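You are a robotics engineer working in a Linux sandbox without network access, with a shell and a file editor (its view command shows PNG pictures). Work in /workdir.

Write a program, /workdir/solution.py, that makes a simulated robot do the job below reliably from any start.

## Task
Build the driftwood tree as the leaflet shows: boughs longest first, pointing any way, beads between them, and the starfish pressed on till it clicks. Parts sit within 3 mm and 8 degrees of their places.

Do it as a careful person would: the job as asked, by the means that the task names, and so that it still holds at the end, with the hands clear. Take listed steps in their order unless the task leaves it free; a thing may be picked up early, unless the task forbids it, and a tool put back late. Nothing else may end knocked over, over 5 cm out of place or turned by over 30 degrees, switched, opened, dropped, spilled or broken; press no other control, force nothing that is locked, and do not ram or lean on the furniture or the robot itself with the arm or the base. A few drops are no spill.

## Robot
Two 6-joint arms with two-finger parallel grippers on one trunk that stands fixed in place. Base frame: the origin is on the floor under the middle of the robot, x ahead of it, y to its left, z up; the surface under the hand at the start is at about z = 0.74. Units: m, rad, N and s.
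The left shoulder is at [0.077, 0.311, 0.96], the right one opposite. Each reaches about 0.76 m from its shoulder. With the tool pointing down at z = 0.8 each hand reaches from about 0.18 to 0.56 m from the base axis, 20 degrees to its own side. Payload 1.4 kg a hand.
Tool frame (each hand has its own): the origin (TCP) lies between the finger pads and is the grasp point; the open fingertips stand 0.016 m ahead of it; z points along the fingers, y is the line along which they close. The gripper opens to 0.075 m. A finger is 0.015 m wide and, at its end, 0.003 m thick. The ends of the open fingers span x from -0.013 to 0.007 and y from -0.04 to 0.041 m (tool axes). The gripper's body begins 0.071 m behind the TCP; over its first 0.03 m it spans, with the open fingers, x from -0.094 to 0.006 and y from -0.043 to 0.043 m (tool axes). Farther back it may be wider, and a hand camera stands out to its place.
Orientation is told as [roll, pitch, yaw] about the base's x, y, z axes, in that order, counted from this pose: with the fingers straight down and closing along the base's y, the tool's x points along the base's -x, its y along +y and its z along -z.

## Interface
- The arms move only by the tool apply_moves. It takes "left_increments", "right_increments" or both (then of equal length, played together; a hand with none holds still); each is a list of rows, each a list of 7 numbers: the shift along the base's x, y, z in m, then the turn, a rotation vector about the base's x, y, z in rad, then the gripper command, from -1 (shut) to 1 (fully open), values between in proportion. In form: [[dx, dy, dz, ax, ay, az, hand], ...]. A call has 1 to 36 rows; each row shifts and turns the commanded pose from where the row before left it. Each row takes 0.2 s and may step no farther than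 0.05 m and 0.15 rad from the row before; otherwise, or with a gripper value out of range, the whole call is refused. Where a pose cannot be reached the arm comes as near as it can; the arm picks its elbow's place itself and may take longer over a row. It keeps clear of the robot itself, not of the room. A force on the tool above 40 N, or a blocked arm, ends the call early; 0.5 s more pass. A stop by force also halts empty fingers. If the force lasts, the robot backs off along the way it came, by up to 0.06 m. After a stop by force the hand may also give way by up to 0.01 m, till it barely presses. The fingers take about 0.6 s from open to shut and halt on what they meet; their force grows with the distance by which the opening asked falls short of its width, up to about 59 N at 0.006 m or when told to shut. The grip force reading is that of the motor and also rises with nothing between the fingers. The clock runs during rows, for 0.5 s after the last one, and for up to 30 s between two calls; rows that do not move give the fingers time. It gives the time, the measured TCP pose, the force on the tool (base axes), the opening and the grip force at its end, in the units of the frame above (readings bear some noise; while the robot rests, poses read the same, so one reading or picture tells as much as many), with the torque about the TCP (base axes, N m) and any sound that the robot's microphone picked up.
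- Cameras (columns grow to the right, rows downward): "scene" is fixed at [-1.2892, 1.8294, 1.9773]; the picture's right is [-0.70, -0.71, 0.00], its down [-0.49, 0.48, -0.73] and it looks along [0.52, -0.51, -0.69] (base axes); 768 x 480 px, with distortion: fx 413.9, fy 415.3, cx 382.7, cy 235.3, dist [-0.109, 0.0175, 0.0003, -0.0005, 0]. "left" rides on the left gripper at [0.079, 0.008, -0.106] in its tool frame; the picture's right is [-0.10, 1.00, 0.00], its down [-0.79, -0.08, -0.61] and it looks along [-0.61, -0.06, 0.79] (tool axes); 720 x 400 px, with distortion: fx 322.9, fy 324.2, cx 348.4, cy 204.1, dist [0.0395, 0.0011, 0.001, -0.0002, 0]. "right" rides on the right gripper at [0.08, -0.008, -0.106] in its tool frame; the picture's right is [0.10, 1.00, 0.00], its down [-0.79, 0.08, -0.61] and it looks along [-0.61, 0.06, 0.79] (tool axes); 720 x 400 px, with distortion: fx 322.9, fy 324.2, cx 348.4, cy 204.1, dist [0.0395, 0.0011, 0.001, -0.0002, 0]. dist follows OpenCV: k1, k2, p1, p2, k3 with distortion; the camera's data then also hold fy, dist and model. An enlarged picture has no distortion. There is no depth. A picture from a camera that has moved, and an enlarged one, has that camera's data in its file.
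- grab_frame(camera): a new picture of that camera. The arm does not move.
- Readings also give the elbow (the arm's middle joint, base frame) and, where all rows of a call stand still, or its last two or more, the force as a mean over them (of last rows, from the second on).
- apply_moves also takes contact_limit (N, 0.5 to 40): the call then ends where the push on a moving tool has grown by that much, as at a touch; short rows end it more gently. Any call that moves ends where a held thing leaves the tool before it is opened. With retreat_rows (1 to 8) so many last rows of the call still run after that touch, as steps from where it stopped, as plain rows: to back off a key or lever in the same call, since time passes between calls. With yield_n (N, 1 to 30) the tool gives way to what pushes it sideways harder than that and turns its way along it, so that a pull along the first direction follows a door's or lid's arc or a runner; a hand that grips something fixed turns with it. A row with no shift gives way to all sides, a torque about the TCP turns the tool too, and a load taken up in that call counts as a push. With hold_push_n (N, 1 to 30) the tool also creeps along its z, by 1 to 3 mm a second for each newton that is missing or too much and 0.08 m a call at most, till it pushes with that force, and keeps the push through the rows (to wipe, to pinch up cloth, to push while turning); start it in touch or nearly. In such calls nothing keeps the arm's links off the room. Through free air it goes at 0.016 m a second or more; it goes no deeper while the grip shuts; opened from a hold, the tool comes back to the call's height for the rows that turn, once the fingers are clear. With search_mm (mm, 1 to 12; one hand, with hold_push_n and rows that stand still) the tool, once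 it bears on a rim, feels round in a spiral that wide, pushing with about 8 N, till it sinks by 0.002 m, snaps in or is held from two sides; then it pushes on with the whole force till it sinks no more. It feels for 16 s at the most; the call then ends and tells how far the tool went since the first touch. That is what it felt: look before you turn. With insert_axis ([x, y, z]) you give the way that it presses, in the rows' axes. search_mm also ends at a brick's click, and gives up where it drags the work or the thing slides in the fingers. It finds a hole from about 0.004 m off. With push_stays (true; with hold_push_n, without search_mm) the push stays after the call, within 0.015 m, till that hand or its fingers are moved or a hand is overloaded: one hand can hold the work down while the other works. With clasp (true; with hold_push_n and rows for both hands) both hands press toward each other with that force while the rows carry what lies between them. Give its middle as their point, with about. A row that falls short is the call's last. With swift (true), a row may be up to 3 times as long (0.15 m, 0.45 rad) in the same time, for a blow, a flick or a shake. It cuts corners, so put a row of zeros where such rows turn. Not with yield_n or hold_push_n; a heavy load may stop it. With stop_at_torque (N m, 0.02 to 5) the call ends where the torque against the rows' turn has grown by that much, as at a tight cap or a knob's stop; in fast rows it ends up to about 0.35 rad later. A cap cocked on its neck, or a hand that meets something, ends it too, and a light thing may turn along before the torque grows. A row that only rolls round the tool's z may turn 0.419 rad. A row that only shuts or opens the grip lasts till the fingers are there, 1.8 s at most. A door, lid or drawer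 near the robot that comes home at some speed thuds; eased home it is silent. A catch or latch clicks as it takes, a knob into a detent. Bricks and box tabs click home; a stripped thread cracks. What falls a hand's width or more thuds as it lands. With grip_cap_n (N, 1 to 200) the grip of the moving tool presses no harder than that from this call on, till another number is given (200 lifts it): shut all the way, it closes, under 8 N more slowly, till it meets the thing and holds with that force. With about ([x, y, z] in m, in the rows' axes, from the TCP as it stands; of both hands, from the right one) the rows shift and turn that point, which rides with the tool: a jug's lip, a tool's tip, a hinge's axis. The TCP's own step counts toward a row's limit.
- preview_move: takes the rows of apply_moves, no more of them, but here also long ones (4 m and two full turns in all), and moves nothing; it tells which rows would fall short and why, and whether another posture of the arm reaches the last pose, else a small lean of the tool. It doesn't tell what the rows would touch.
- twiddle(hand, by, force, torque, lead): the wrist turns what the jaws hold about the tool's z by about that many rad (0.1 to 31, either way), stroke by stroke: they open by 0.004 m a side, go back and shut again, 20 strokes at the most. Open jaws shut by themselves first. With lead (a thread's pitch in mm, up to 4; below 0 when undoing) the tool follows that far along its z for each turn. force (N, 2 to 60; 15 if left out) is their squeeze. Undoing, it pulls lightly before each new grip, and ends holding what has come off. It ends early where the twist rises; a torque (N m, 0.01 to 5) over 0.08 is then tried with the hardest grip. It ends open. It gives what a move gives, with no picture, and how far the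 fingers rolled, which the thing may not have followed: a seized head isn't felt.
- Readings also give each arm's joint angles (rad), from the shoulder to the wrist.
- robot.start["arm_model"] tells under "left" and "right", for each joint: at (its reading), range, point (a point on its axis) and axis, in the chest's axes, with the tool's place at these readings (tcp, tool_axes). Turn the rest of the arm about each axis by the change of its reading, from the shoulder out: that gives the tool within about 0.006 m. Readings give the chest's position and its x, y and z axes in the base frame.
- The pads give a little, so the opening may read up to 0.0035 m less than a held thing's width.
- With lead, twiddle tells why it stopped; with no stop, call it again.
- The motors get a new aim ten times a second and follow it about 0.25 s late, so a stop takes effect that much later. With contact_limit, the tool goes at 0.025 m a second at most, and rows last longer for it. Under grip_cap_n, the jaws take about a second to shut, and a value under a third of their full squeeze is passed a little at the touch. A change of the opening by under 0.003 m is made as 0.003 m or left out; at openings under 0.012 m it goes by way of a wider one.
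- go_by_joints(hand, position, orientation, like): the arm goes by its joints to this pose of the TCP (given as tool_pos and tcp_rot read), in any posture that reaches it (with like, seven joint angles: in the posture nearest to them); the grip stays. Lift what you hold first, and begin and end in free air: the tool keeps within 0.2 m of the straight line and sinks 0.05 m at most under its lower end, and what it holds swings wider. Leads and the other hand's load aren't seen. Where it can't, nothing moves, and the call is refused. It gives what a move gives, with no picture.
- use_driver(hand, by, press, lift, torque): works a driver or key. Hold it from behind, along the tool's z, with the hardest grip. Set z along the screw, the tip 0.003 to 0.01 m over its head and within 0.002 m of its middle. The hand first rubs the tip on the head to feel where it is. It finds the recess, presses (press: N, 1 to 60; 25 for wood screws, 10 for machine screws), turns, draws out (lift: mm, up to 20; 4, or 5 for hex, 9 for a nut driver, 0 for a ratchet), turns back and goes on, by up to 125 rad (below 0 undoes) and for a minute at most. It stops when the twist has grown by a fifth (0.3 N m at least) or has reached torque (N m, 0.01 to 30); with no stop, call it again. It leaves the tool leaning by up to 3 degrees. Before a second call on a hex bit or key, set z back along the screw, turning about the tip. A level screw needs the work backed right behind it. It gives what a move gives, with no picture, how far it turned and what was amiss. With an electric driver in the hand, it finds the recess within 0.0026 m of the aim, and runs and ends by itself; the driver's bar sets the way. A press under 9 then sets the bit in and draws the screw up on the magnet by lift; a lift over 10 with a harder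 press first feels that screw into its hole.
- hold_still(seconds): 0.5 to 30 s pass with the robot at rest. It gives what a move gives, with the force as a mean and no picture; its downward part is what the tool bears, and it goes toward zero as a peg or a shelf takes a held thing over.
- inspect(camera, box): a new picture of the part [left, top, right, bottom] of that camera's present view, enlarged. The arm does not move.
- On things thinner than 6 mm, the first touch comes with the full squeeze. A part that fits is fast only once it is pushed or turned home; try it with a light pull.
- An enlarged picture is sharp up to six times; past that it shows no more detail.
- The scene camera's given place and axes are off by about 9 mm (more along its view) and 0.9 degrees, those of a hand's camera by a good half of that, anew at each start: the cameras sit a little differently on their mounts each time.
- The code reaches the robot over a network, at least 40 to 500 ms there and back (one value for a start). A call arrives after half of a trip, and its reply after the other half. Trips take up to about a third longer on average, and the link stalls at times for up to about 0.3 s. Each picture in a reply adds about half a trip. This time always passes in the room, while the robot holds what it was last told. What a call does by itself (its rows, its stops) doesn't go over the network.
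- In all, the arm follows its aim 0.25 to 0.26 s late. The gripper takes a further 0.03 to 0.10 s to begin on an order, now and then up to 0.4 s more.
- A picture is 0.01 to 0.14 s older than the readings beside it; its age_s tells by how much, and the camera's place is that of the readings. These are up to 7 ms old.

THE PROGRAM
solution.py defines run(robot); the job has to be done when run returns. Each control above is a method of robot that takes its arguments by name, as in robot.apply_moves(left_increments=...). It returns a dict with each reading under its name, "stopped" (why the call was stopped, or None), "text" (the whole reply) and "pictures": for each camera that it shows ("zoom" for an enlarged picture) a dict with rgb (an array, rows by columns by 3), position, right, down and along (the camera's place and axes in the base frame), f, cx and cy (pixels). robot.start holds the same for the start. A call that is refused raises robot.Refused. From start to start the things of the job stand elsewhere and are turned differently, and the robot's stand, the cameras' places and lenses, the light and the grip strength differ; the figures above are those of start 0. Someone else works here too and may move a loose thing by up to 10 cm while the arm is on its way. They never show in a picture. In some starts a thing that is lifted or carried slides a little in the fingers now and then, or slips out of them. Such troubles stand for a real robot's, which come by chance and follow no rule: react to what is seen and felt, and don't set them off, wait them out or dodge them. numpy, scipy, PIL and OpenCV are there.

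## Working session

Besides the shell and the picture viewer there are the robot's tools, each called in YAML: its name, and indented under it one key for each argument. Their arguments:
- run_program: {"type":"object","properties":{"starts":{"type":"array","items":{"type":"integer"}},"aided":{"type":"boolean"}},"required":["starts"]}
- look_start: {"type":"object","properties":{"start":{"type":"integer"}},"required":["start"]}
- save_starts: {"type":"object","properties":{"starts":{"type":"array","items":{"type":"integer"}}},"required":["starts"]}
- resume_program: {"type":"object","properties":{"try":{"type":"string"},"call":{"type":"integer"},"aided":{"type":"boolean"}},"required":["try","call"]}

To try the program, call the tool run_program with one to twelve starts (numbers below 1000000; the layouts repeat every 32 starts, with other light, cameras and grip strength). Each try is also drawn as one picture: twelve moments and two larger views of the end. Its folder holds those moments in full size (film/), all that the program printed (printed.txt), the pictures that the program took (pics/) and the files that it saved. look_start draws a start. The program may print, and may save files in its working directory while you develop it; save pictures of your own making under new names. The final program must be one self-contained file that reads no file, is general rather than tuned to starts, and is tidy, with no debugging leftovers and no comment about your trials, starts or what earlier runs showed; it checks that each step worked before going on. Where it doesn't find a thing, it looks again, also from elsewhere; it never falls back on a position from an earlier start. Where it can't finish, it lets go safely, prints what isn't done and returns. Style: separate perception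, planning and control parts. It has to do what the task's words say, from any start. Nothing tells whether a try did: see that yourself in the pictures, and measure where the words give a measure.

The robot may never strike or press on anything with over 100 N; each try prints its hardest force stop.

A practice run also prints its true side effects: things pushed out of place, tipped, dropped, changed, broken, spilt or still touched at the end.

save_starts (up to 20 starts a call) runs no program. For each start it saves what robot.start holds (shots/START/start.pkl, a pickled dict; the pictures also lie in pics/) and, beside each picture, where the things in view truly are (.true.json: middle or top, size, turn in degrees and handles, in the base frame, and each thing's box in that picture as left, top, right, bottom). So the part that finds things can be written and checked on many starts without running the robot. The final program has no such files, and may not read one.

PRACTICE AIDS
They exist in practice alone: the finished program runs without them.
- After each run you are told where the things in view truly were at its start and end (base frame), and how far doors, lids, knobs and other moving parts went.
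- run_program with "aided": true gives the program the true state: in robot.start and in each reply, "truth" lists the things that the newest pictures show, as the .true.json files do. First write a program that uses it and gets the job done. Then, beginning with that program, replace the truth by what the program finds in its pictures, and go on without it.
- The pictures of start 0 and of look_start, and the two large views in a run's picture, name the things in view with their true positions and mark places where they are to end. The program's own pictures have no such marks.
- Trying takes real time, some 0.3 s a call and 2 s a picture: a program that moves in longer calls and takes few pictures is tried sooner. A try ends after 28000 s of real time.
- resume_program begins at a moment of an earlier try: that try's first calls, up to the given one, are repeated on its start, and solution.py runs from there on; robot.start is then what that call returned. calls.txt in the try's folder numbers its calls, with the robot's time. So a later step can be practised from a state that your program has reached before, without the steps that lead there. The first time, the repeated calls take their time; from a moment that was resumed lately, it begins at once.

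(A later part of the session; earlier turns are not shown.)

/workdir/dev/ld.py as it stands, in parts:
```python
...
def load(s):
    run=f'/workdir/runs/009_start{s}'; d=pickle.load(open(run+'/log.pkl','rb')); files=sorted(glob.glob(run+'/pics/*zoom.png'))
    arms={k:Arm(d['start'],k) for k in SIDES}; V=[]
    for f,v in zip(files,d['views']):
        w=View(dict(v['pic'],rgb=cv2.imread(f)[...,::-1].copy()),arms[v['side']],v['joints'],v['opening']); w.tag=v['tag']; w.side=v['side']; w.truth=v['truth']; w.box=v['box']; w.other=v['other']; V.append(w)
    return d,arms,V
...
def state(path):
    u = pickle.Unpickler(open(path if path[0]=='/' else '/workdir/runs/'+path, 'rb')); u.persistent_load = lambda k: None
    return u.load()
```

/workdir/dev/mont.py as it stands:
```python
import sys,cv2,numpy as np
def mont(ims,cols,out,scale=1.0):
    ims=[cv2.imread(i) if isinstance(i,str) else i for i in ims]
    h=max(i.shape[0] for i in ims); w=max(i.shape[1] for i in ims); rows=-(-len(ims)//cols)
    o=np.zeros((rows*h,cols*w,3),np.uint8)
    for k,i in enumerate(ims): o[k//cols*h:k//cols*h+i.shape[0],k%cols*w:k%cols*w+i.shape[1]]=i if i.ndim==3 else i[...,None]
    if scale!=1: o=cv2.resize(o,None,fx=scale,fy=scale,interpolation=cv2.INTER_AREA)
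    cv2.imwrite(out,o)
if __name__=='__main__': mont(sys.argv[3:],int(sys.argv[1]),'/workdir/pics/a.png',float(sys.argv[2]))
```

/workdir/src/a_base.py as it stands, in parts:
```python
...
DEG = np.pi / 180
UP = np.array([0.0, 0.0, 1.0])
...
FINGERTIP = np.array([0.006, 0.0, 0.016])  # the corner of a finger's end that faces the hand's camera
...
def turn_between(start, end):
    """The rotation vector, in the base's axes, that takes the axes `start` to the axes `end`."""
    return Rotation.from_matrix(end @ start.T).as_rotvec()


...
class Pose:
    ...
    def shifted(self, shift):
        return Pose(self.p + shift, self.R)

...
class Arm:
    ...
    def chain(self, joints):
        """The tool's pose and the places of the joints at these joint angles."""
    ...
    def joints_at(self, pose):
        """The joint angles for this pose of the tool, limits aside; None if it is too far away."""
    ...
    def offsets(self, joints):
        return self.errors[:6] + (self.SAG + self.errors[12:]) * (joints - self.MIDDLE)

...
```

```bash
cd /workdir && grep -v ' mv ' runs/013_start0/log.txt | cut -c1-130; grep -i 'stop\|force' runs/013_start0/log.txt | cut -c1-330
```

```text
[61] T left cmd 7.9 [-1.2 -0.   6. ] [ 0.  -0.1  0.6] [-0.  -0.2 -0. ]
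[62] T left cmd 6.9 [-0.8 -0.   6.1] [-0.1  0.8  0.3] [-0.1 -0.4  0. ]
[63] T left cmd 5.9 [-0.5 -0.4  5.2] [-0.6  0.2 -0.1] [-0.1 -0.4 -0.1]
[64] T left cmd 4.9 [-0.8 -0.4  3.5] [-0.1  0.5  0.2] [-0.1 -0.3 -0. ]
[65] T left cmd 3.9 [-0.5 -0.4  2.8] [-0.9  0.   0.4] [-0.1 -0.4 -0. ]
[66] T left cmd 2.9 [-0.6 -0.7  2.6] [-1.8  1.   2.8] [-0.1 -0.4 -0.1]
[67] T left cmd 1.9 [-0.5 -0.3  2.4] [-2.3  1.3  4.5] [-0.1 -0.4  0.1]
[68] T left cmd 0.9 [-0.6 -0.6  2.3] [-2.5  1.6  5.3] [-0.1 -0.4 -0. ]
[69] T left cmd -0.1 [-0.5 -0.1  2.3] [-2.7  2.1  7.1] [-0.1 -0.4  0.1]
[70] T left cmd -1.1 [-0.7 -0.4  2.3] [-4.4  1.5  6.8] [-0.1 -0.5 -0. ]
[71] T left cmd -2.1 [-0.6 -0.1  2.1] [-3.8  1.2  7.9] [-0.2 -0.4  0. ]
[72] T left cmd -3.1 [-0.7 -0.2  2. ] [-4.6  1.8 10.1] [-0.1 -0.5 -0. ]
[73] T left cmd -5.6 [-0.6 -0.5  1.6] [-6.5  2.8 13.9] [-0.3 -0.6 -0. ]
[74] T left cmd -8.1 [-0.7 -0.8  1.1] [-8.8  3.8 18.5] [-0.4 -0.6 -0.1]
[75] T left cmd -10.6 [-0.6 -0.5  1.3] [-10.6   5.   22.8] [-0.4 -0.6 -0.1]
[76] T left cmd -13.1 [-0.8 -0.7  1.1] [-12.    6.5  24.5] [-0.4 -0.8 -0.1]
[77] T left cmd -18.1 [-0.7 -0.8 -0. ] [-16.    7.1  30.6] [-0.6 -0.9 -0.1]
[78] T left cmd -23.1 [-2.2 -0.   2.1] [-1.5 -0.4  2.7] [-0.6 -0.4 -0.1]
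[79] T left cmd -28.1 [-2.  -0.   1.4] [-7.   3.2 13.7] [-0.7 -0.6 -0.1]
[80] T left cmd -23.1 [-2.1 -0.1  2.1] [-4.1  1.8  7. ] [-0.7 -0.7 -0.1]
[81] T left cmd -18.1 [-2.1  0.1  2.5] [-0.8 -0.5 -0.3] [-0.7 -0.6 -0.1]
[82] T left cmd -13.1 [-2.6 -0.6  7.8] [-0.3  0.2  0.5] [-0.7 -0.6 -0.2]
[83] T left cmd -10.6 [-2.5 -0.1  9.8] [-0.6 -0.1 -1.1] [-0.7 -0.6 -0.1]
[84] T left cmd -8.1 [-2.3  0.2 12.2] [ 0.2  0.2 -1.2] [-0.7 -0.5 -0.1]
[85] T left cmd -5.6 [-2.2  0.3 14.8] [ 0.3 -0.3 -1.1] [-0.7 -0.6 -0.1]
[86] T left cmd -3.1 [-2.5 -0.1 17.6] [ 0.7 -0.1 -1.2] [-0.7 -0.6 -0.1]
[87] T left cmd -1.1 [-2.2  0.1 18.8] [-0.3 -0.1 -0.4] [-0.7 -0.5 -0.1]
[88] T left cmd 0.9 [-1.8 -0.5 21.4] [ 0.1  0.1 -1.2] [-0.7 -0.7 -0.2]
[89] T left cmd 2.9 [-2.   0.3 23. ] [ 1.   0.  -1.5] [-0.7 -0.5 -0.1]
[90] T left cmd 4.9 [-1.7 -0.2 25.7] [-0.7  0.7 -1.3] [-0.7 -0.7 -0.2]
[91] T left cmd 6.9 [-3.   0.5 26.8] [0.7 0.5 0.6] [-0.6 -0.4 -0.1]
[92] T left cmd 8.9 [-2.7  0.2 28.5] [ 0.2  0.9 -0.7] [-0.7 -0.6 -0.1]
[99] T right cmd 4.3 [-0.1  0.1  4.1] [ 0.  -0.3  0.4] [ 0. -0.  0.]
[100] T right cmd 3.3 [-0.   0.1  3.1] [ 1.2 -0.5 -0.9] [ 0. -0.  0.]
[101] T right cmd 2.3 [-1.2 -0.7  1.8] [0.2 0.1 0.9] [-0.2  0.3 -0.2]
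[102] T right cmd 1.3 [-1.3  0.   1. ] [-0.9 -0.1  0.4] [-0.2  0.3 -0.2]
[103] T right cmd 0.3 [-1.2 -0.3  0.4] [-0.3 -0.5  0.8] [-0.2  0.3 -0.1]
[104] T right cmd -0.7 [-1.2  0.1  0.3] [-1.9 -1.3  3.4] [-0.2  0.3 -0.1]
[105] T right cmd -1.7 [-1.2  0.1  0.3] [-3.1 -0.5  4.1] [-0.2  0.3 -0.1]
[106] T right cmd -2.7 [-1.2 -0.3  0.2] [-3.2  0.1  7.1] [-0.2  0.3 -0.1]
[107] T right cmd -3.7 [-1.2 -0.3  0.2] [-4.6 -0.3  8.5] [-0.2  0.3 -0.1]
[108] T right cmd -4.7 [-1.2 -0.2  0.1] [-4.9 -0.3  8.9] [-0.2  0.1 -0.2]
[109] T right cmd -5.7 [-1.2 -0.2 -0. ] [-6.4  0.1 12.8] [-0.2  0.1 -0.2]
[110] T right cmd -6.7 [-1.1 -0.2 -0.1] [-6.3 -1.2 13.9] [-0.2  0.1 -0.2]
[111] T right cmd -9.2 [-1.1  0.  -0.4] [-10.1  -1.4  20.6] [-0.2 -0.  -0. ]
[112] T right cmd -11.7 [-1.1 -0.1 -0.6] [-12.8  -1.8  24.4] [-0.1 -0.4 -0.1]
[113] T right cmd -14.2 [-1.  -0.1 -0.8] [-17.1  -1.1  30.8] [-0.1 -0.4 -0.1]
[114] T right cmd -16.7 [-1.2  0.  -0.8] [-18.9  -1.2  33.6] [-0.1 -0.7 -0. ]
[115] T right cmd -21.7 [-2.2 -0.4  0.2] [-1.5  0.3  2.5] [-0.  -0.7 -0.1]
[116] T right cmd -26.7 [-1.9 -0.1 -0.1] [-9.2 -0.9 17.2] [-0.  -0.8 -0.1]
[117] T right cmd -31.7 [-2.1 -0.4 -0.7] [-13.7  -0.6  22.4] [-0.  -1.4 -0.1]
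[118] T right cmd -26.7 [-2.1 -0.7 -0.4] [-7.9  1.1 13.4] [-0.  -1.2 -0.2]
[119] T right cmd -21.7 [-2.4 -0.2 -0.4] [-4.4  0.1  6.1] [-0.  -1.1 -0.1]
[120] T right cmd -16.7 [-4.4 -0.5  0.1] [ 0.  -0.1 -0.6] [-0.  -0.4 -0.1]
[121] T right cmd -14.2 [-3.4 -0.2  3.1] [ 0.4  0.4 -1.1] [-0.  -0.4 -0.1]
[122] T right cmd -11.7 [-3.5 -0.3  5.5] [-1.4 -0.5 -0.9] [-0.  -0.3 -0.1]
[123] T right cmd -9.2 [-3.3 -0.6  8.3] [-0.2  0.1 -1. ] [-0.  -0.4 -0.1]
[124] T right cmd -6.7 [-3.  -0.1 10.2] [-0.3  0.1 -0.8] [-0.  -0.3 -0.1]
[125] T right cmd -4.7 [-3.3 -0.3 12.2] [ 0.  -0.1  0.2] [-0.  -0.3 -0.1]
[126] T right cmd -2.7 [-3.6 -0.2 14.7] [ 0.2 -0.5  1. ] [-0.  -0.4 -0.1]
[127] T right cmd -0.7 [-3.8 -0.1 15.7] [ 0.2  0.2 -0.2] [-0.  -0.2 -0.1]
[128] T right cmd 1.3 [-4.  -0.7 17.4] [ 0.6 -0.3 -0.5] [-0.  -0.2 -0.1]
[129] T right cmd 3.3 [-4.  -0.3 19.8] [-0.6  0.4  0. ] [-0.  -0.4 -0.1]
[130] T right cmd 5.3 [-4.2 -0.6 22. ] [-0.3  0.2 -0.7] [-0.  -0.4 -0.1]
[138] T right cmd 5.6 [0.  0.  6.6] [-0.1 -0.1  0.6] [-0.1  0.   0.2]
[139] T right cmd 4.6 [ 0.  -0.3  4.5] [ 0.5 -0.6  0.2] [-0.1 -0.1  0.2]
[140] T right cmd 3.6 [ 0.2 -0.3  3.6] [0.  0.1 1.2] [-0.1  0.   0.2]
[141] T right cmd 2.6 [ 0.2 -0.2  3. ] [ 0.  -0.3  0.1] [-0.1 -0.1  0.2]
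[142] T right cmd 1.6 [ 0.5 -0.2  1.8] [ 0.2 -0.1  0. ] [-0.1  0.   0.2]
[143] T right cmd 0.6 [ 0.5 -0.2  1.8] [-1.2 -1.   1.7] [-0.1  0.   0.2]
[144] T right cmd -0.4 [ 0.5 -0.2  1.7] [-0.4 -1.1  3. ] [-0.1  0.   0.2]
[145] T right cmd -1.4 [ 0.5 -0.2  1.7] [ 0.  -0.1  3. ] [-0.1  0.   0.2]
[146] T right cmd -2.4 [ 0.5 -0.2  1.7] [-0.9 -0.2  3.2] [-0.1  0.   0.2]
[147] T right cmd -3.4 [ 0.5 -0.2  1.6] [-1.5  0.4  2.9] [-0.1  0.   0.2]
[148] T right cmd -4.4 [ 0.6 -0.2  1.6] [-0.3 -0.9  3.9] [-0.1  0.   0.2]
[149] T right cmd -5.4 [ 0.5 -0.2  1.6] [-1.5 -0.6  5.2] [-0.1  0.   0.2]
[150] T right cmd -7.9 [ 0.5 -0.2  1.5] [-0.8 -0.8  5.9] [-0.1  0.   0.2]
[151] T right cmd -10.4 [0.5 0.1 1.4] [-1.2 -0.3  7.1] [-0.1  0.   0.2]
[152] T right cmd -12.9 [ 0.5 -0.2  1.3] [-1.5 -1.   9.3] [-0.1  0.   0.2]
[153] T right cmd -15.4 [0.4 0.2 1.3] [-0.9 -0.1 11. ] [-0.1  0.   0.3]
[154] T right cmd -20.4 [0.3 0.1 1.1] [-2.  -0.3 13.2] [-0.   0.2  0.3]
[155] T right cmd -25.4 [0.4 0.  1. ] [-2.  -1.6 15.2] [-0.   0.3  0.3]
[156] T right cmd -30.4 [0.3 0.1 0.8] [-2.6 -1.3 18.9] [-0.   0.4  0.3]
[157] T right cmd -25.4 [0.4 0.1 1. ] [-1.6 -1.2 15.3] [-0.   0.4  0.3]
[158] T right cmd -20.4 [ 0.4 -0.1  1.1] [-0.6 -0.5 13.2] [-0.   0.2  0.3]
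[159] T right cmd -15.4 [ 0.4 -0.1  1.3] [ 0.  -0.4 10.8] [-0.   0.2  0.3]
[160] T right cmd -12.9 [ 0.4 -0.1  1.4] [-0.4  0.3  9.5] [-0.   0.2  0.3]
[161] T right cmd -10.4 [0.5 0.1 1.6] [ 0.6 -0.4  6.8] [-0.   0.2  0.3]
[162] T right cmd -7.9 [0.4 0.3 1.6] [ 1.2 -1.3  7.2] [-0.   0.2  0.3]
[163] T right cmd -5.4 [0.4 0.3 1.6] [ 0.6 -1.1  5.3] [-0.   0.2  0.3]
[164] T right cmd -3.4 [0.4 0.4 1.7] [ 0.7 -0.4  4.2] [-0.   0.2  0.3]
[165] T right cmd -1.4 [0.4 0.  1.8] [ 1.1 -0.2  2.3] [-0.   0.2  0.3]
[166] T right cmd 0.6 [0.5 0.1 1.9] [ 1.8 -0.9  0.6] [-0.   0.1  0.3]
[167] T right cmd 2.6 [0.5 0.1 1.9] [ 0.8 -0.2  1. ] [-0.   0.1  0.3]
[168] T right cmd 4.6 [-0.4  0.3  2.2] [1.9 0.2 0.9] [-0.   0.2  0.3]
[169] T right cmd 6.6 [-1.6  0.1  3. ] [0.5 0.4 0.2] [-0.   0.4  0.2]
[171] cpu 0.533219516
[78]  mv l 3 dev_run/run/<module>/_run_code d [ 0.  0. -5.] p [0.4049, 0.1778, 0.7631] F [-1.5, -0.4, 2.7] w 0.0304 0.6 stops so far: 1, the hardest at 45 N stopped in row 2 (left hand): the force on the tool passed its limit at 45 N (the readings are from after the stop); the commanded pose is now the measured one
[79]  mv l 3 dev_run/run/<module>/_run_code d [ 0.  0. -5.] p [0.4051, 0.1778, 0.7624] F [-7.0, 3.2, 13.7] w 0.0304 0.1 stops so far: 1, the hardest at 45 N
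[80]  mv l 3 dev_run/run/<module>/_run_code d [0. 0. 5.] p [0.4049, 0.1777, 0.7631] F [-4.1, 1.8, 7.0] w 0.0304 0.1 stops so far: 1, the hardest at 45 N
[81]  mv l 3 dev_run/run/<module>/_run_code d [0. 0. 5.] p [0.405, 0.1779, 0.7635] F [-0.8, -0.5, -0.3] w 0.0304 0.1 stops so far: 1, the hardest at 45 N
[82]  mv l 3 dev_run/run/<module>/_run_code d [0. 0. 5.] p [0.4045, 0.1773, 0.7687] F [-0.3, 0.2, 0.5] w 0.0304 0.1 stops so far: 1, the hardest at 45 N
[83]  mv l 3 dev_run/run/<module>/_run_code d [0.  0.  2.5] p [0.4046, 0.1778, 0.7708] F [-0.6, -0.1, -1.1] w 0.0304 0.0 stops so far: 1, the hardest at 45 N
[84]  mv l 3 dev_run/run/<module>/_run_code d [0.  0.  2.5] p [0.4048, 0.178, 0.7732] F [0.2, 0.2, -1.2] w 0.0304 0.0 stops so far: 1, the hardest at 45 N
[85]  mv l 3 dev_run/run/<module>/_run_code d [0.  0.  2.5] p [0.4049, 0.1782, 0.7758] F [0.3, -0.3, -1.1] w 0.0304 0.1 stops so far: 1, the hardest at 45 N
[86]  mv l 3 dev_run/run/<module>/_run_code d [0.  0.  2.5] p [0.4046, 0.1778, 0.7786] F [0.7, -0.1, -1.2] w 0.0304 0.0 stops so far: 1, the hardest at 45 N
[87]  mv l 3 dev_run/run/<module>/_run_code d [0. 0. 2.] p [0.4049, 0.178, 0.7798] F [-0.3, -0.1, -0.4] w 0.0304 0.0 stops so far: 1, the hardest at 45 N
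[88]  mv l 3 dev_run/run/<module>/_run_code d [0. 0. 2.] p [0.4052, 0.1774, 0.7824] F [0.1, 0.1, -1.2] w 0.0304 0.0 stops so far: 1, the hardest at 45 N
[89]  mv l 3 dev_run/run/<module>/_run_code d [0. 0. 2.] p [0.4051, 0.1782, 0.784] F [1.0, 0.0, -1.5] w 0.0304 0.0 stops so far: 1, the hardest at 45 N
[90]  mv l 3 dev_run/run/<module>/_run_code d [0. 0. 2.] p [0.4053, 0.1776, 0.7867] F [-0.7, 0.7, -1.3] w 0.0304 0.0 stops so far: 1, the hardest at 45 N
[91]  mv l 3 dev_run/run/<module>/_run_code d [0. 0. 2.] p [0.4041, 0.1783, 0.7877] F [0.7, 0.5, 0.6] w 0.0304 0.1 stops so far: 1, the hardest at 45 N
[92]  mv l 3 dev_run/run/<module>/_run_code d [0. 0. 2.] p [0.4044, 0.1781, 0.7894] F [0.2, 0.9, -0.7] w 0.0304 0.1 stops so far: 1, the hardest at 45 N
[93]  mv l 4 dev_run/run d [ 0.6 -0.  31.3] p [0.4053, 0.1777, 0.8216] F [-0.5, 0.1, -0.7] w 0.0304 0.0 stops so far: 1, the hardest at 45 N
[94]  mv l 10 park/dev_run/run d [-120.   201.5  208.9] p [0.2868, 0.3783, 1.0313] F [-0.6, -0.9, -1.8] w 0.0304 0.1 stops so far: 1, the hardest at 45 N
[95]  mv r 3 set_opening/dev_run/run/<module> d [0. 0. 0.] p [0.2666, -0.3765, 1.0304] F [0.3, -0.5, -0.4] w 0.0306 0.0 stops so far: 1, the hardest at 45 N
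[96]  mv r 10 go/dev_run/run d [ 124.5   79.1 -219.2] p [0.3911, -0.2972, 0.8127] F [0.7, -0.4, 0.5] w 0.0306 0.1 stops so far: 1, the hardest at 45 N
[97]  mv r 5 dev_run/run d [ -0.1  -0.2 -46.1] p [0.3918, -0.2972, 0.7669] F [-0.3, 0.1, -0.5] w 0.0306 0.1 stops so far: 1, the hardest at 45 N
[98]  mv r 3 dev_run/run d [-0.8 -0.2 -9.2] p [0.3903, -0.2977, 0.757] F [0.1, -0.3, 0.1] w 0.0306 0.1 stops so far: 1, the hardest at 45 N
[99]  mv r 3 dev_run/run/<module>/_run_code d [ 0.  0. -1.] p [0.3902, -0.2976, 0.7558] F [0.0, -0.3, 0.4] w 0.0306 0.0 stops so far: 1, the hardest at 45 N
[100]  mv r 3 dev_run/run/<module>/_run_code d [ 0.  0. -1.] p [0.3903, -0.2976, 0.7548] F [1.2, -0.5, -0.9] w 0.0306 0.0 stops so far: 1, the hardest at 45 N
[101]  mv r 3 dev_run/run/<module>/_run_code d [ 0.  0. -1.] p [0.3892, -0.2983, 0.7535] F [0.2, 0.1, 0.9] w 0.0306 0.1 stops so far: 1, the hardest at 45 N
[102]  mv r 3 dev_run/run/<module>/_run_code d [ 0.  0. -1.] p [0.3891, -0.2976, 0.7527] F [-0.9, -0.1, 0.4] w 0.0306 0.2 stops so far: 1, the hardest at 45 N
[103]  mv r 3 dev_run/run/<module>/_run_code d [ 0.  0. -1.] p [0.3892, -0.2979, 0.7521] F [-0.3, -0.5, 0.8] w 0.0306 0.0 stops so far: 1, the hardest at 45 N
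[104]  mv r 3 dev_run/run/<module>/_run_code d [ 0.  0. -1.] p [0.3892, -0.2975, 0.752] F [-1.9, -1.3, 3.4] w 0.0306 0.1 stops so far: 1, the hardest at 45 N
[105]  mv r 3 dev_run/run/<module>/_run_code d [ 0.  0. -1.] p [0.3892, -0.2975, 0.752] F [-3.1, -0.5, 4.1] w 0.0306 0.1 stops so far: 1, the hardest at 45 N
[106]  mv r 3 dev_run/run/<module>/_run_code d [ 0.  0. -1.] p [0.3892, -0.2979, 0.7519] F [-3.2, 0.1, 7.1] w 0.0306 0.0 stops so far: 1, the hardest at 45 N
[107]  mv r 3 dev_run/run/<module>/_run_code d [ 0.  0. -1.] p [0.3892, -0.2979, 0.7519] F [-4.6, -0.3, 8.5] w 0.0306 0.1 stops so far: 1, the hardest at 45 N
[108]  mv r 3 dev_run/run/<module>/_run_code d [ 0.  0. -1.] p [0.3891, -0.2978, 0.7518] F [-4.9, -0.3, 8.9] w 0.0306 0.0 stops so far: 1, the hardest at 45 N
[109]  mv r 3 dev_run/run/<module>/_run_code d [ 0.  0. -1.] p [0.3891, -0.2978, 0.7517] F [-6.4, 0.1, 12.8] w 0.0306 0.1 stops so far: 1, the hardest at 45 N
[110]  mv r 3 dev_run/run/<module>/_run_code d [ 0.  0. -1.] p [0.3892, -0.2978, 0.7516] F [-6.3, -1.2, 13.9] w 0.0306 0.0 stops so far: 1, the hardest at 45 N
[111]  mv r 3 dev_run/run/<module>/_run_code d [ 0.   0.  -2.5] p [0.3892, -0.2976, 0.7513] F [-10.1, -1.4, 20.6] w 0.0304 0.0 stops so far: 1, the hardest at 45 N
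[112]  mv r 3 dev_run/run/<module>/_run_code d [ 0.   0.  -2.5] p [0.3891, -0.2977, 0.7511] F [-12.8, -1.8, 24.4] w 0.0304 0.0 stops so far: 1, the hardest at 45 N
[113]  mv r 3 dev_run/run/<module>/_run_code d [ 0.   0.  -2.5] p [0.3892, -0.2978, 0.7509] F [-17.1, -1.1, 30.8] w 0.0304 0.0 stops so far: 1, the hardest at 45 N
[114]  mv r 3 dev_run/run/<module>/_run_code d [ 0.   0.  -2.5] p [0.389, -0.2976, 0.7509] F [-18.9, -1.2, 33.6] w 0.0304 0.0 stops so far: 1, the hardest at 45 N
[115]  mv r 3 dev_run/run/<module>/_run_code d [ 0.  0. -5.] p [0.3879, -0.298, 0.7519] F [-1.5, 0.3, 2.5] w 0.0306 0.1 stops so far: 2, the hardest at 45 N stopped in row 2 (right hand): the force on the tool passed its limit at 45 N (the readings are from after the stop); the commanded pose is now the measured one
[116]  mv r 3 dev_run/run/<module>/_run_code d [ 0.  0. -5.] p [0.3882, -0.2977, 0.7515] F [-9.2, -0.9, 17.2] w 0.0306 0.0 stops so far: 2, the hardest at 45 N
[117]  mv r 3 dev_run/run/<module>/_run_code d [ 0.  0. -5.] p [0.3879, -0.298, 0.7509] F [-13.7, -0.6, 22.4] w 0.0306 0.1 stops so far: 2, the hardest at 45 N
[118]  mv r 3 dev_run/run/<module>/_run_code d [0. 0. 5.] p [0.3879, -0.2983, 0.7512] F [-7.9, 1.1, 13.4] w 0.0306 0.0 stops so far: 2, the hardest at 45 N
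[119]  mv r 3 dev_run/run/<module>/_run_code d [0. 0. 5.] p [0.3876, -0.2978, 0.7512] F [-4.4, 0.1, 6.1] w 0.0306 0.0 stops so far: 2, the hardest at 45 N
[120]  mv r 3 dev_run/run/<module>/_run_code d [0. 0. 5.] p [0.3858, -0.2981, 0.7518] F [0.0, -0.1, -0.6] w 0.0306 0.2 stops so far: 2, the hardest at 45 N
[121]  mv r 3 dev_run/run/<module>/_run_code d [0.  0.  2.5] p [0.3868, -0.2978, 0.7548] F [0.4, 0.4, -1.1] w 0.0306 0.1 stops so far: 2, the hardest at 45 N
[122]  mv r 3 dev_run/run/<module>/_run_code d [0.  0.  2.5] p [0.3867, -0.2979, 0.7571] F [-1.4, -0.5, -0.9] w 0.0306 0.2 stops so far: 2, the hardest at 45 N
[123]  mv r 3 dev_run/run/<module>/_run_code d [0.  0.  2.5] p [0.3869, -0.2982, 0.7599] F [-0.2, 0.1, -1.0] w 0.0306 0.1 stops so far: 2, the hardest at 45 N
[124]  mv r 3 dev_run/run/<module>/_run_code d [0.  0.  2.5] p [0.3872, -0.2977, 0.7618] F [-0.3, 0.1, -0.8] w 0.0306 0.1 stops so far: 2, the hardest at 45 N
[125]  mv r 3 dev_run/run/<module>/_run_code d [0. 0. 2.] p [0.3869, -0.2979, 0.7638] F [0.0, -0.1, 0.2] w 0.0306 0.1 stops so far: 2, the hardest at 45 N
[126]  mv r 3 dev_run/run/<module>/_run_code d [0. 0. 2.] p [0.3866, -0.2978, 0.7663] F [0.2, -0.5, 1.0] w 0.0306 0.2 stops so far: 2, the hardest at 45 N
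[127]  mv r 3 dev_run/run/<module>/_run_code d [0. 0. 2.] p [0.3864, -0.2977, 0.7673] F [0.2, 0.2, -0.2] w 0.0306 0.1 stops so far: 2, the hardest at 45 N
[128]  mv r 3 dev_run/run/<module>/_run_code d [0. 0. 2.] p [0.3862, -0.2983, 0.7689] F [0.6, -0.3, -0.5] w 0.0306 0.0 stops so far: 2, the hardest at 45 N
[129]  mv r 3 dev_run/run/<module>/_run_code d [0. 0. 2.] p [0.3862, -0.2979, 0.7713] F [-0.6, 0.4, 0.0] w 0.0306 0.1 stops so far: 2, the hardest at 45 N
[130]  mv r 3 dev_run/run/<module>/_run_code d [0. 0. 2.] p [0.3859, -0.2982, 0.7735] F [-0.3, 0.2, -0.7] w 0.0306 0.0 stops so far: 2, the hardest at 45 N
[131]  mv r 4 dev_run/run d [ 5.1  0.8 37.7] p [0.3909, -0.298, 0.8109] F [0.5, 0.4, -0.5] w 0.0306 0.0 stops so far: 2, the hardest at 45 N
[132]  mv r 9 park/dev_run/run d [-127.   -84.2  216.9] p [0.2651, -0.382, 1.0292] F [0.1, 0.2, -0.8] w 0.0306 0.0 stops so far: 2, the hardest at 45 N
[133]  mv r 3 set_opening/dev_run/run/<module> d [0. 0. 0.] p [0.2651, -0.382, 1.0292] F [0.4, 0.4, -0.4] w 0.0306 0.0 stops so far: 2, the hardest at 45 N
[134]  mv r 9 go/dev_run/run d [ 135.5   84.4 -214.9] p [0.4009, -0.2968, 0.8165] F [-0.2, 0.5, 1.2] w 0.0306 0.0 stops so far: 2, the hardest at 45 N
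[135]  mv r 5 dev_run/run d [ -0.4  -0.9 -47.3] p [0.4018, -0.2976, 0.7699] F [-0.9, 0.2, 1.0] w 0.0306 0.1 stops so far: 2, the hardest at 45 N
[136]  mv r 2 settle/dev_run d [-1.3 -0.1 -0.7] p [0.4001, -0.2981, 0.7685] F [-0.7, 0.7, 0.7] w 0.0306 0.1 stops so far: 2, the hardest at 45 N
[137]  mv r 3 dev_run/run d [ 0.4  0.4 -8.3] p [0.4016, -0.2978, 0.7608] F [-0.7, 0.4, 0.5] w 0.0306 0.0 stops so far: 2, the hardest at 45 N
[138]  mv r 3 dev_run/run/<module>/_run_code d [ 0.  0. -1.] p [0.4016, -0.2978, 0.7608] F [-0.1, -0.1, 0.6] w 0.0306 0.0 stops so far: 2, the hardest at 45 N
[139]  mv r 3 dev_run/run/<module>/_run_code d [ 0.  0. -1.] p [0.4016, -0.2981, 0.7587] F [0.5, -0.6, 0.2] w 0.0306 0.1 stops so far: 2, the hardest at 45 N
[140]  mv r 3 dev_run/run/<module>/_run_code d [ 0.  0. -1.] p [0.4018, -0.2981, 0.7578] F [0.0, 0.1, 1.2] w 0.0306 0.0 stops so far: 2, the hardest at 45 N
[141]  mv r 3 dev_run/run/<module>/_run_code d [ 0.  0. -1.] p [0.4018, -0.298, 0.7572] F [0.0, -0.3, 0.1] w 0.0306 0.0 stops so far: 2, the hardest at 45 N
[142]  mv r 3 dev_run/run/<module>/_run_code d [ 0.  0. -1.] p [0.4021, -0.298, 0.756] F [0.2, -0.1, 0.0] w 0.0306 0.0 stops so far: 2, the hardest at 45 N
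[143]  mv r 3 dev_run/run/<module>/_run_code d [ 0.  0. -1.] p [0.4021, -0.298, 0.756] F [-1.2, -1.0, 1.7] w 0.0306 0.0 stops so far: 2, the hardest at 45 N
[144]  mv r 3 dev_run/run/<module>/_run_code d [ 0.  0. -1.] p [0.4021, -0.298, 0.7559] F [-0.4, -1.1, 3.0] w 0.0306 0.1 stops so far: 2, the hardest at 45 N
[145]  mv r 3 dev_run/run/<module>/_run_code d [ 0.  0. -1.] p [0.4021, -0.298, 0.7559] F [0.0, -0.1, 3.0] w 0.0306 0.0 stops so far: 2, the hardest at 45 N
[146]  mv r 3 dev_run/run/<module>/_run_code d [ 0.  0. -1.] p [0.4021, -0.298, 0.7559] F [-0.9, -0.2, 3.2] w 0.0306 0.0 stops so far: 2, the hardest at 45 N
[147]  mv r 3 dev_run/run/<module>/_run_code d [ 0.  0. -1.] p [0.4021, -0.298, 0.7558] F [-1.5, 0.4, 2.9] w 0.0306 0.0 stops so far: 2, the hardest at 45 N
[148]  mv r 3 dev_run/run/<module>/_run_code d [ 0.  0. -1.] p [0.4022, -0.298, 0.7558] F [-0.3, -0.9, 3.9] w 0.0306 0.1 stops so far: 2, the hardest at 45 N
[149]  mv r 3 dev_run/run/<module>/_run_code d [ 0.  0. -1.] p [0.4021, -0.298, 0.7558] F [-1.5, -0.6, 5.2] w 0.0306 0.1 stops so far: 2, the hardest at 45 N
[150]  mv r 3 dev_run/run/<module>/_run_code d [ 0.   0.  -2.5] p [0.4021, -0.298, 0.7557] F [-0.8, -0.8, 5.9] w 0.0306 0.1 stops so far: 2, the hardest at 45 N
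[151]  mv r 3 dev_run/run/<module>/_run_code d [ 0.   0.  -2.5] p [0.4021, -0.2977, 0.7556] F [-1.2, -0.3, 7.1] w 0.0306 0.1 stops so far: 2, the hardest at 45 N
[152]  mv r 3 dev_run/run/<module>/_run_code d [ 0.   0.  -2.5] p [0.4021, -0.298, 0.7555] F [-1.5, -1.0, 9.3] w 0.0306 0.0 stops so far: 2, the hardest at 45 N
[153]  mv r 3 dev_run/run/<module>/_run_code d [ 0.   0.  -2.5] p [0.402, -0.2976, 0.7555] F [-0.9, -0.1, 11.0] w 0.0306 0.0 stops so far: 2, the hardest at 45 N
[154]  mv r 3 dev_run/run/<module>/_run_code d [ 0.  0. -5.] p [0.402, -0.2977, 0.7553] F [-2.0, -0.3, 13.2] w 0.0306 0.0 stops so far: 2, the hardest at 45 N
[155]  mv r 3 dev_run/run/<module>/_run_code d [ 0.  0. -5.] p [0.4021, -0.2978, 0.7552] F [-2.0, -1.6, 15.2] w 0.0306 0.2 stops so far: 2, the hardest at 45 N
[156]  mv r 3 dev_run/run/<module>/_run_code d [ 0.  0. -5.] p [0.402, -0.2977, 0.755] F [-2.6, -1.3, 18.9] w 0.0304 0.0 stops so far: 2, the hardest at 45 N
[157]  mv r 3 dev_run/run/<module>/_run_code d [0. 0. 5.] p [0.4021, -0.2977, 0.7552] F [-1.6, -1.2, 15.3] w 0.0306 0.1 stops so far: 2, the hardest at 45 N
[158]  mv r 3 dev_run/run/<module>/_run_code d [0. 0. 5.] p [0.4021, -0.2979, 0.7553] F [-0.6, -0.5, 13.2] w 0.0306 0.0 stops so far: 2, the hardest at 45 N
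[159]  mv r 3 dev_run/run/<module>/_run_code d [0. 0. 5.] p [0.4021, -0.2979, 0.7555] F [0.0, -0.4, 10.8] w 0.0306 0.2 stops so far: 2, the hardest at 45 N
[160]  mv r 3 dev_run/run/<module>/_run_code d [0.  0.  2.5] p [0.4021, -0.2979, 0.7556] F [-0.4, 0.3, 9.5] w 0.0306 0.2 stops so far: 2, the hardest at 45 N
[161]  mv r 3 dev_run/run/<module>/_run_code d [0.  0.  2.5] p [0.4022, -0.2977, 0.7558] F [0.6, -0.4, 6.8] w 0.0306 0.1 stops so far: 2, the hardest at 45 N
[162]  mv r 3 dev_run/run/<module>/_run_code d [0.  0.  2.5] p [0.4021, -0.2975, 0.7558] F [1.2, -1.3, 7.2] w 0.0306 0.0 stops so far: 2, the hardest at 45 N
[163]  mv r 3 dev_run/run/<module>/_run_code d [0.  0.  2.5] p [0.4021, -0.2975, 0.7558] F [0.6, -1.1, 5.3] w 0.0306 0.0 stops so far: 2, the hardest at 45 N
[164]  mv r 3 dev_run/run/<module>/_run_code d [0. 0. 2.] p [0.4021, -0.2974, 0.7559] F [0.7, -0.4, 4.2] w 0.0306 0.1 stops so far: 2, the hardest at 45 N
[165]  mv r 3 dev_run/run/<module>/_run_code d [0. 0. 2.] p [0.4021, -0.2978, 0.756] F [1.1, -0.2, 2.3] w 0.0306 0.0 stops so far: 2, the hardest at 45 N
[166]  mv r 3 dev_run/run/<module>/_run_code d [0. 0. 2.] p [0.4021, -0.2977, 0.7561] F [1.8, -0.9, 0.6] w 0.0306 0.1 stops so far: 2, the hardest at 45 N
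[167]  mv r 3 dev_run/run/<module>/_run_code d [0. 0. 2.] p [0.4021, -0.2977, 0.7561] F [0.8, -0.2, 1.0] w 0.0306 0.0 stops so far: 2, the hardest at 45 N
[168]  mv r 3 dev_run/run/<module>/_run_code d [0. 0. 2.] p [0.4013, -0.2975, 0.7564] F [1.9, 0.2, 0.9] w 0.0306 0.0 stops so far: 2, the hardest at 45 N
[169]  mv r 3 dev_run/run/<module>/_run_code d [0. 0. 2.] p [0.4001, -0.2977, 0.7572] F [0.5, 0.4, 0.2] w 0.0306 0.1 stops so far: 2, the hardest at 45 N
[170]  mv r 5 dev_run/run d [ 0.5  0.  57.1] p [0.3985, -0.2978, 0.8136] F [-0.7, -0.4, -0.2] w 0.0306 0.0 stops so far: 2, the hardest at 45 N
[171]  mv r 8 park/dev_run/run d [-134.6  -84.4  214.2] p [0.2663, -0.3818, 1.0297] F [1.6, 0.3, 1.0] w 0.0306 0.1 stops so far: 2, the hardest at 45 N
```

```bash
cd /workdir && cat > dev/t16.py <<'E'
exec(open('/workdir/dev/ld.py').read())
b=state('012_start0/state_54.pkl'); R=pickle.load(open('/workdir/runs/013_start0/touch.pkl','rb'))
def jac(arm,q,pt):
    P=arm.chain(q)[0]; J=np.zeros((6,6))
    for i in range(6):
        d=np.zeros(6); d[i]=1e-5; Q=arm.chain(q+d)[0]; J[:3,i]=(Q@pt-P@pt)/1e-5; J[3:,i]=turn_between(P.R,Q.R)/1e-5
    return J
for (side,rows),(a,e) in zip(R,((5,17),(5,18),(6,19))):
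    arm=b.hands[side].arm; z0,P0,q0,F0,T0=rows[a-2]; X=[];Y=[]
    for z,P,q,F,T in rows[a:e]:
        qc=arm.joints_at(P0.shifted(UP*(z-z0))); dq=arm.joints_at(P)-qc; J=jac(arm,q,np.zeros(3)); X.append(dq); Y.append(J.T@np.r_[F,T])
    X=np.array(X);Y=np.array(Y); print(side,'dq',X[-1],'tau',Y[-1]); print('   K',[round(np.polyfit(X[:,i],Y[:,i],1)[0],1) for i in range(6)],'fric',[round(np.polyfit(X[:,i],Y[:,i],1)[1],2) for i in range(6)])
E
python3 dev/t16.py
```

```text
left dq [-0.0027 -0.0856  0.0124  0.0596 -0.0074  0.0007] tau [-0.3297 -6.8963  0.7427  0.0697 -0.1298  0.0368]
   K [np.float64(55.7), np.float64(81.0), np.float64(43.6), np.float64(-1.9), np.float64(18.3), np.float64(10.9)] fric [np.float64(-0.1), np.float64(-0.24), np.float64(-0.03), np.float64(0.02), np.float64(-0.05), np.float64(0.0)]
right dq [-0.0021 -0.1314  0.0224  0.0898 -0.0039 -0.0014] tau [-0.2217 -3.3249  0.6811  0.2064  0.0172 -0.0104]
   K [np.float64(-75.9), np.float64(18.6), np.float64(28.9), np.float64(1.8), np.float64(13.7), np.float64(7.2)] fric [np.float64(-0.2), np.float64(-1.92), np.float64(0.37), np.float64(0.15), np.float64(-0.07), np.float64(-0.0)]
right dq [ 0.0001 -0.0759 -0.0166  0.0984 -0.0022 -0.0019] tau [-0.3988 -5.4594 -1.6651  1.5352 -0.1027 -0.0891]
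   K [np.float64(170.5), np.float64(68.0), np.float64(96.6), np.float64(13.3), np.float64(45.0), np.float64(23.5)] fric [np.float64(-0.23), np.float64(-0.23), np.float64(-0.06), np.float64(0.16), np.float64(0.0), np.float64(-0.02)]
```

```bash
cd /workdir && cat >> dev/t16.py <<'E'
D=[]
for (side,rows),(a,e) in zip(R,((5,17),(5,17),(6,19))):
    arm=b.hands[side].arm; z0,P0,q0,F0,T0=rows[a-2]
    for z,P,q,F,T in rows[a:e]:
        qc=arm.joints_at(P0.shifted(UP*(z-z0))); D.append((arm.joints_at(P)-qc,jac(arm,q,FINGERTIP),F,T,P.R))
for i in (11,23,36):
    dq,J,F,T,Rr=D[i]; print('dq',dq,'tau(point contact)',J[:3].T@F,'T',T,'r x F',np.cross(Rr@FINGERTIP,F))
    for K in ([80,80,80,10,10,10],[80,80,80,15,15,15]): print('   ',np.linalg.solve(J.T,np.array(K)*dq),F)
E
python3 dev/t16.py | tail -9
```

```text
dq [-0.0027 -0.0856  0.0124  0.0596 -0.0074  0.0007] tau(point contact) [-0.4982 -7.0531  0.5859 -0.087   0.2322 -0.0588] T [-0.21, 0.34, -0.16] r x F [0.0526 0.0803 0.0088]
    [-15.9555   6.6512  32.7748   0.1528   1.0192  -0.1272] [-16.    7.1  30.6]
    [-15.3076   6.5165  34.1485   0.3231   1.6234  -0.1607] [-16.    7.1  30.6]
dq [-0.0033 -0.1094  0.0205  0.0717 -0.0047 -0.0023] tau(point contact) [ 0.1027 -0.4441  0.1761  0.0729 -0.0555  0.0143] T [0.0, 0.04, 0.03] r x F [0.0051 0.0129 0.0015]
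    [-23.3655  -1.2756  45.9973   0.2448   0.3649   0.1178] [-1.5  0.3  2.5]
    [-22.5955  -1.3399  47.8283   0.2681   1.1103   0.1407] [-1.5  0.3  2.5]
dq [ 0.0001 -0.0759 -0.0166  0.0984 -0.0022 -0.0019] tau(point contact) [-0.4301 -5.396  -1.6018  1.5985  0.1713 -0.0578] T [0.26, 0.09, 0.04] r x F [-0.0137  0.1543  0.0087]
    [-7.6546 -0.0272 18.5721 -0.0406 -1.8955 -0.0053] [-2.6 -1.3 18.9]
    [-6.3736 -0.0743 20.042  -0.0248 -1.1477  0.0138] [-2.6 -1.3 18.9]
```

```bash
cd /workdir && cat >> dev/t16.py <<'E'
print()
for (side,rows),(a,e) in zip(R,((5,17),(5,16),(6,19))):
    arm=b.hands[side].arm; z0,P0,q0,F0,T0=rows[a-2]; X=[];Y=[]
    for z,P,q,F,T in rows[a:e]:
        qc=arm.joints_at(P0.shifted(UP*(z-z0))); dq=arm.joints_at(P)-qc; J=jac(arm,q+arm.offsets(q),FINGERTIP); X.append(dq); Y.append(J[:3].T@F)
    X=np.array(X);Y=np.array(Y); print(side,'dq',X[-1],'tau',Y[-1],'K',np.array([np.polyfit(X[:,i],Y[:,i],1)[0] for i in range(1,4)]).round(1), arm.offsets(q)/DEG)
E
python3 dev/t16.py | tail -3
```

```text
left dq [-0.0027 -0.0856  0.0124  0.0596 -0.0074  0.0007] tau [-0.6439 -6.5393  1.026   0.4263  0.2906 -0.0796] K [76.8 66.4  3.7] [-1.6662 -0.6688  0.2636  3.6622  0.332   2.3224]
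right dq [-0.001  -0.0776  0.0154  0.0451 -0.0025 -0.0021] tau [-0.2256 -6.525   1.4856  0.4735  0.2161 -0.0665] K [89.  78.5  7.8] [ 1.6732 -0.6973  0.011  -0.4729  0.7215 -0.3952]
right dq [ 0.0001 -0.0759 -0.0166  0.0984 -0.0022 -0.0019] tau [-0.418  -5.4961 -1.7316  1.484   0.208  -0.0647] K [68.2 99.  13. ] [ 1.6762 -0.6401  0.2987 -1.1619  0.734  -0.396 ]
```

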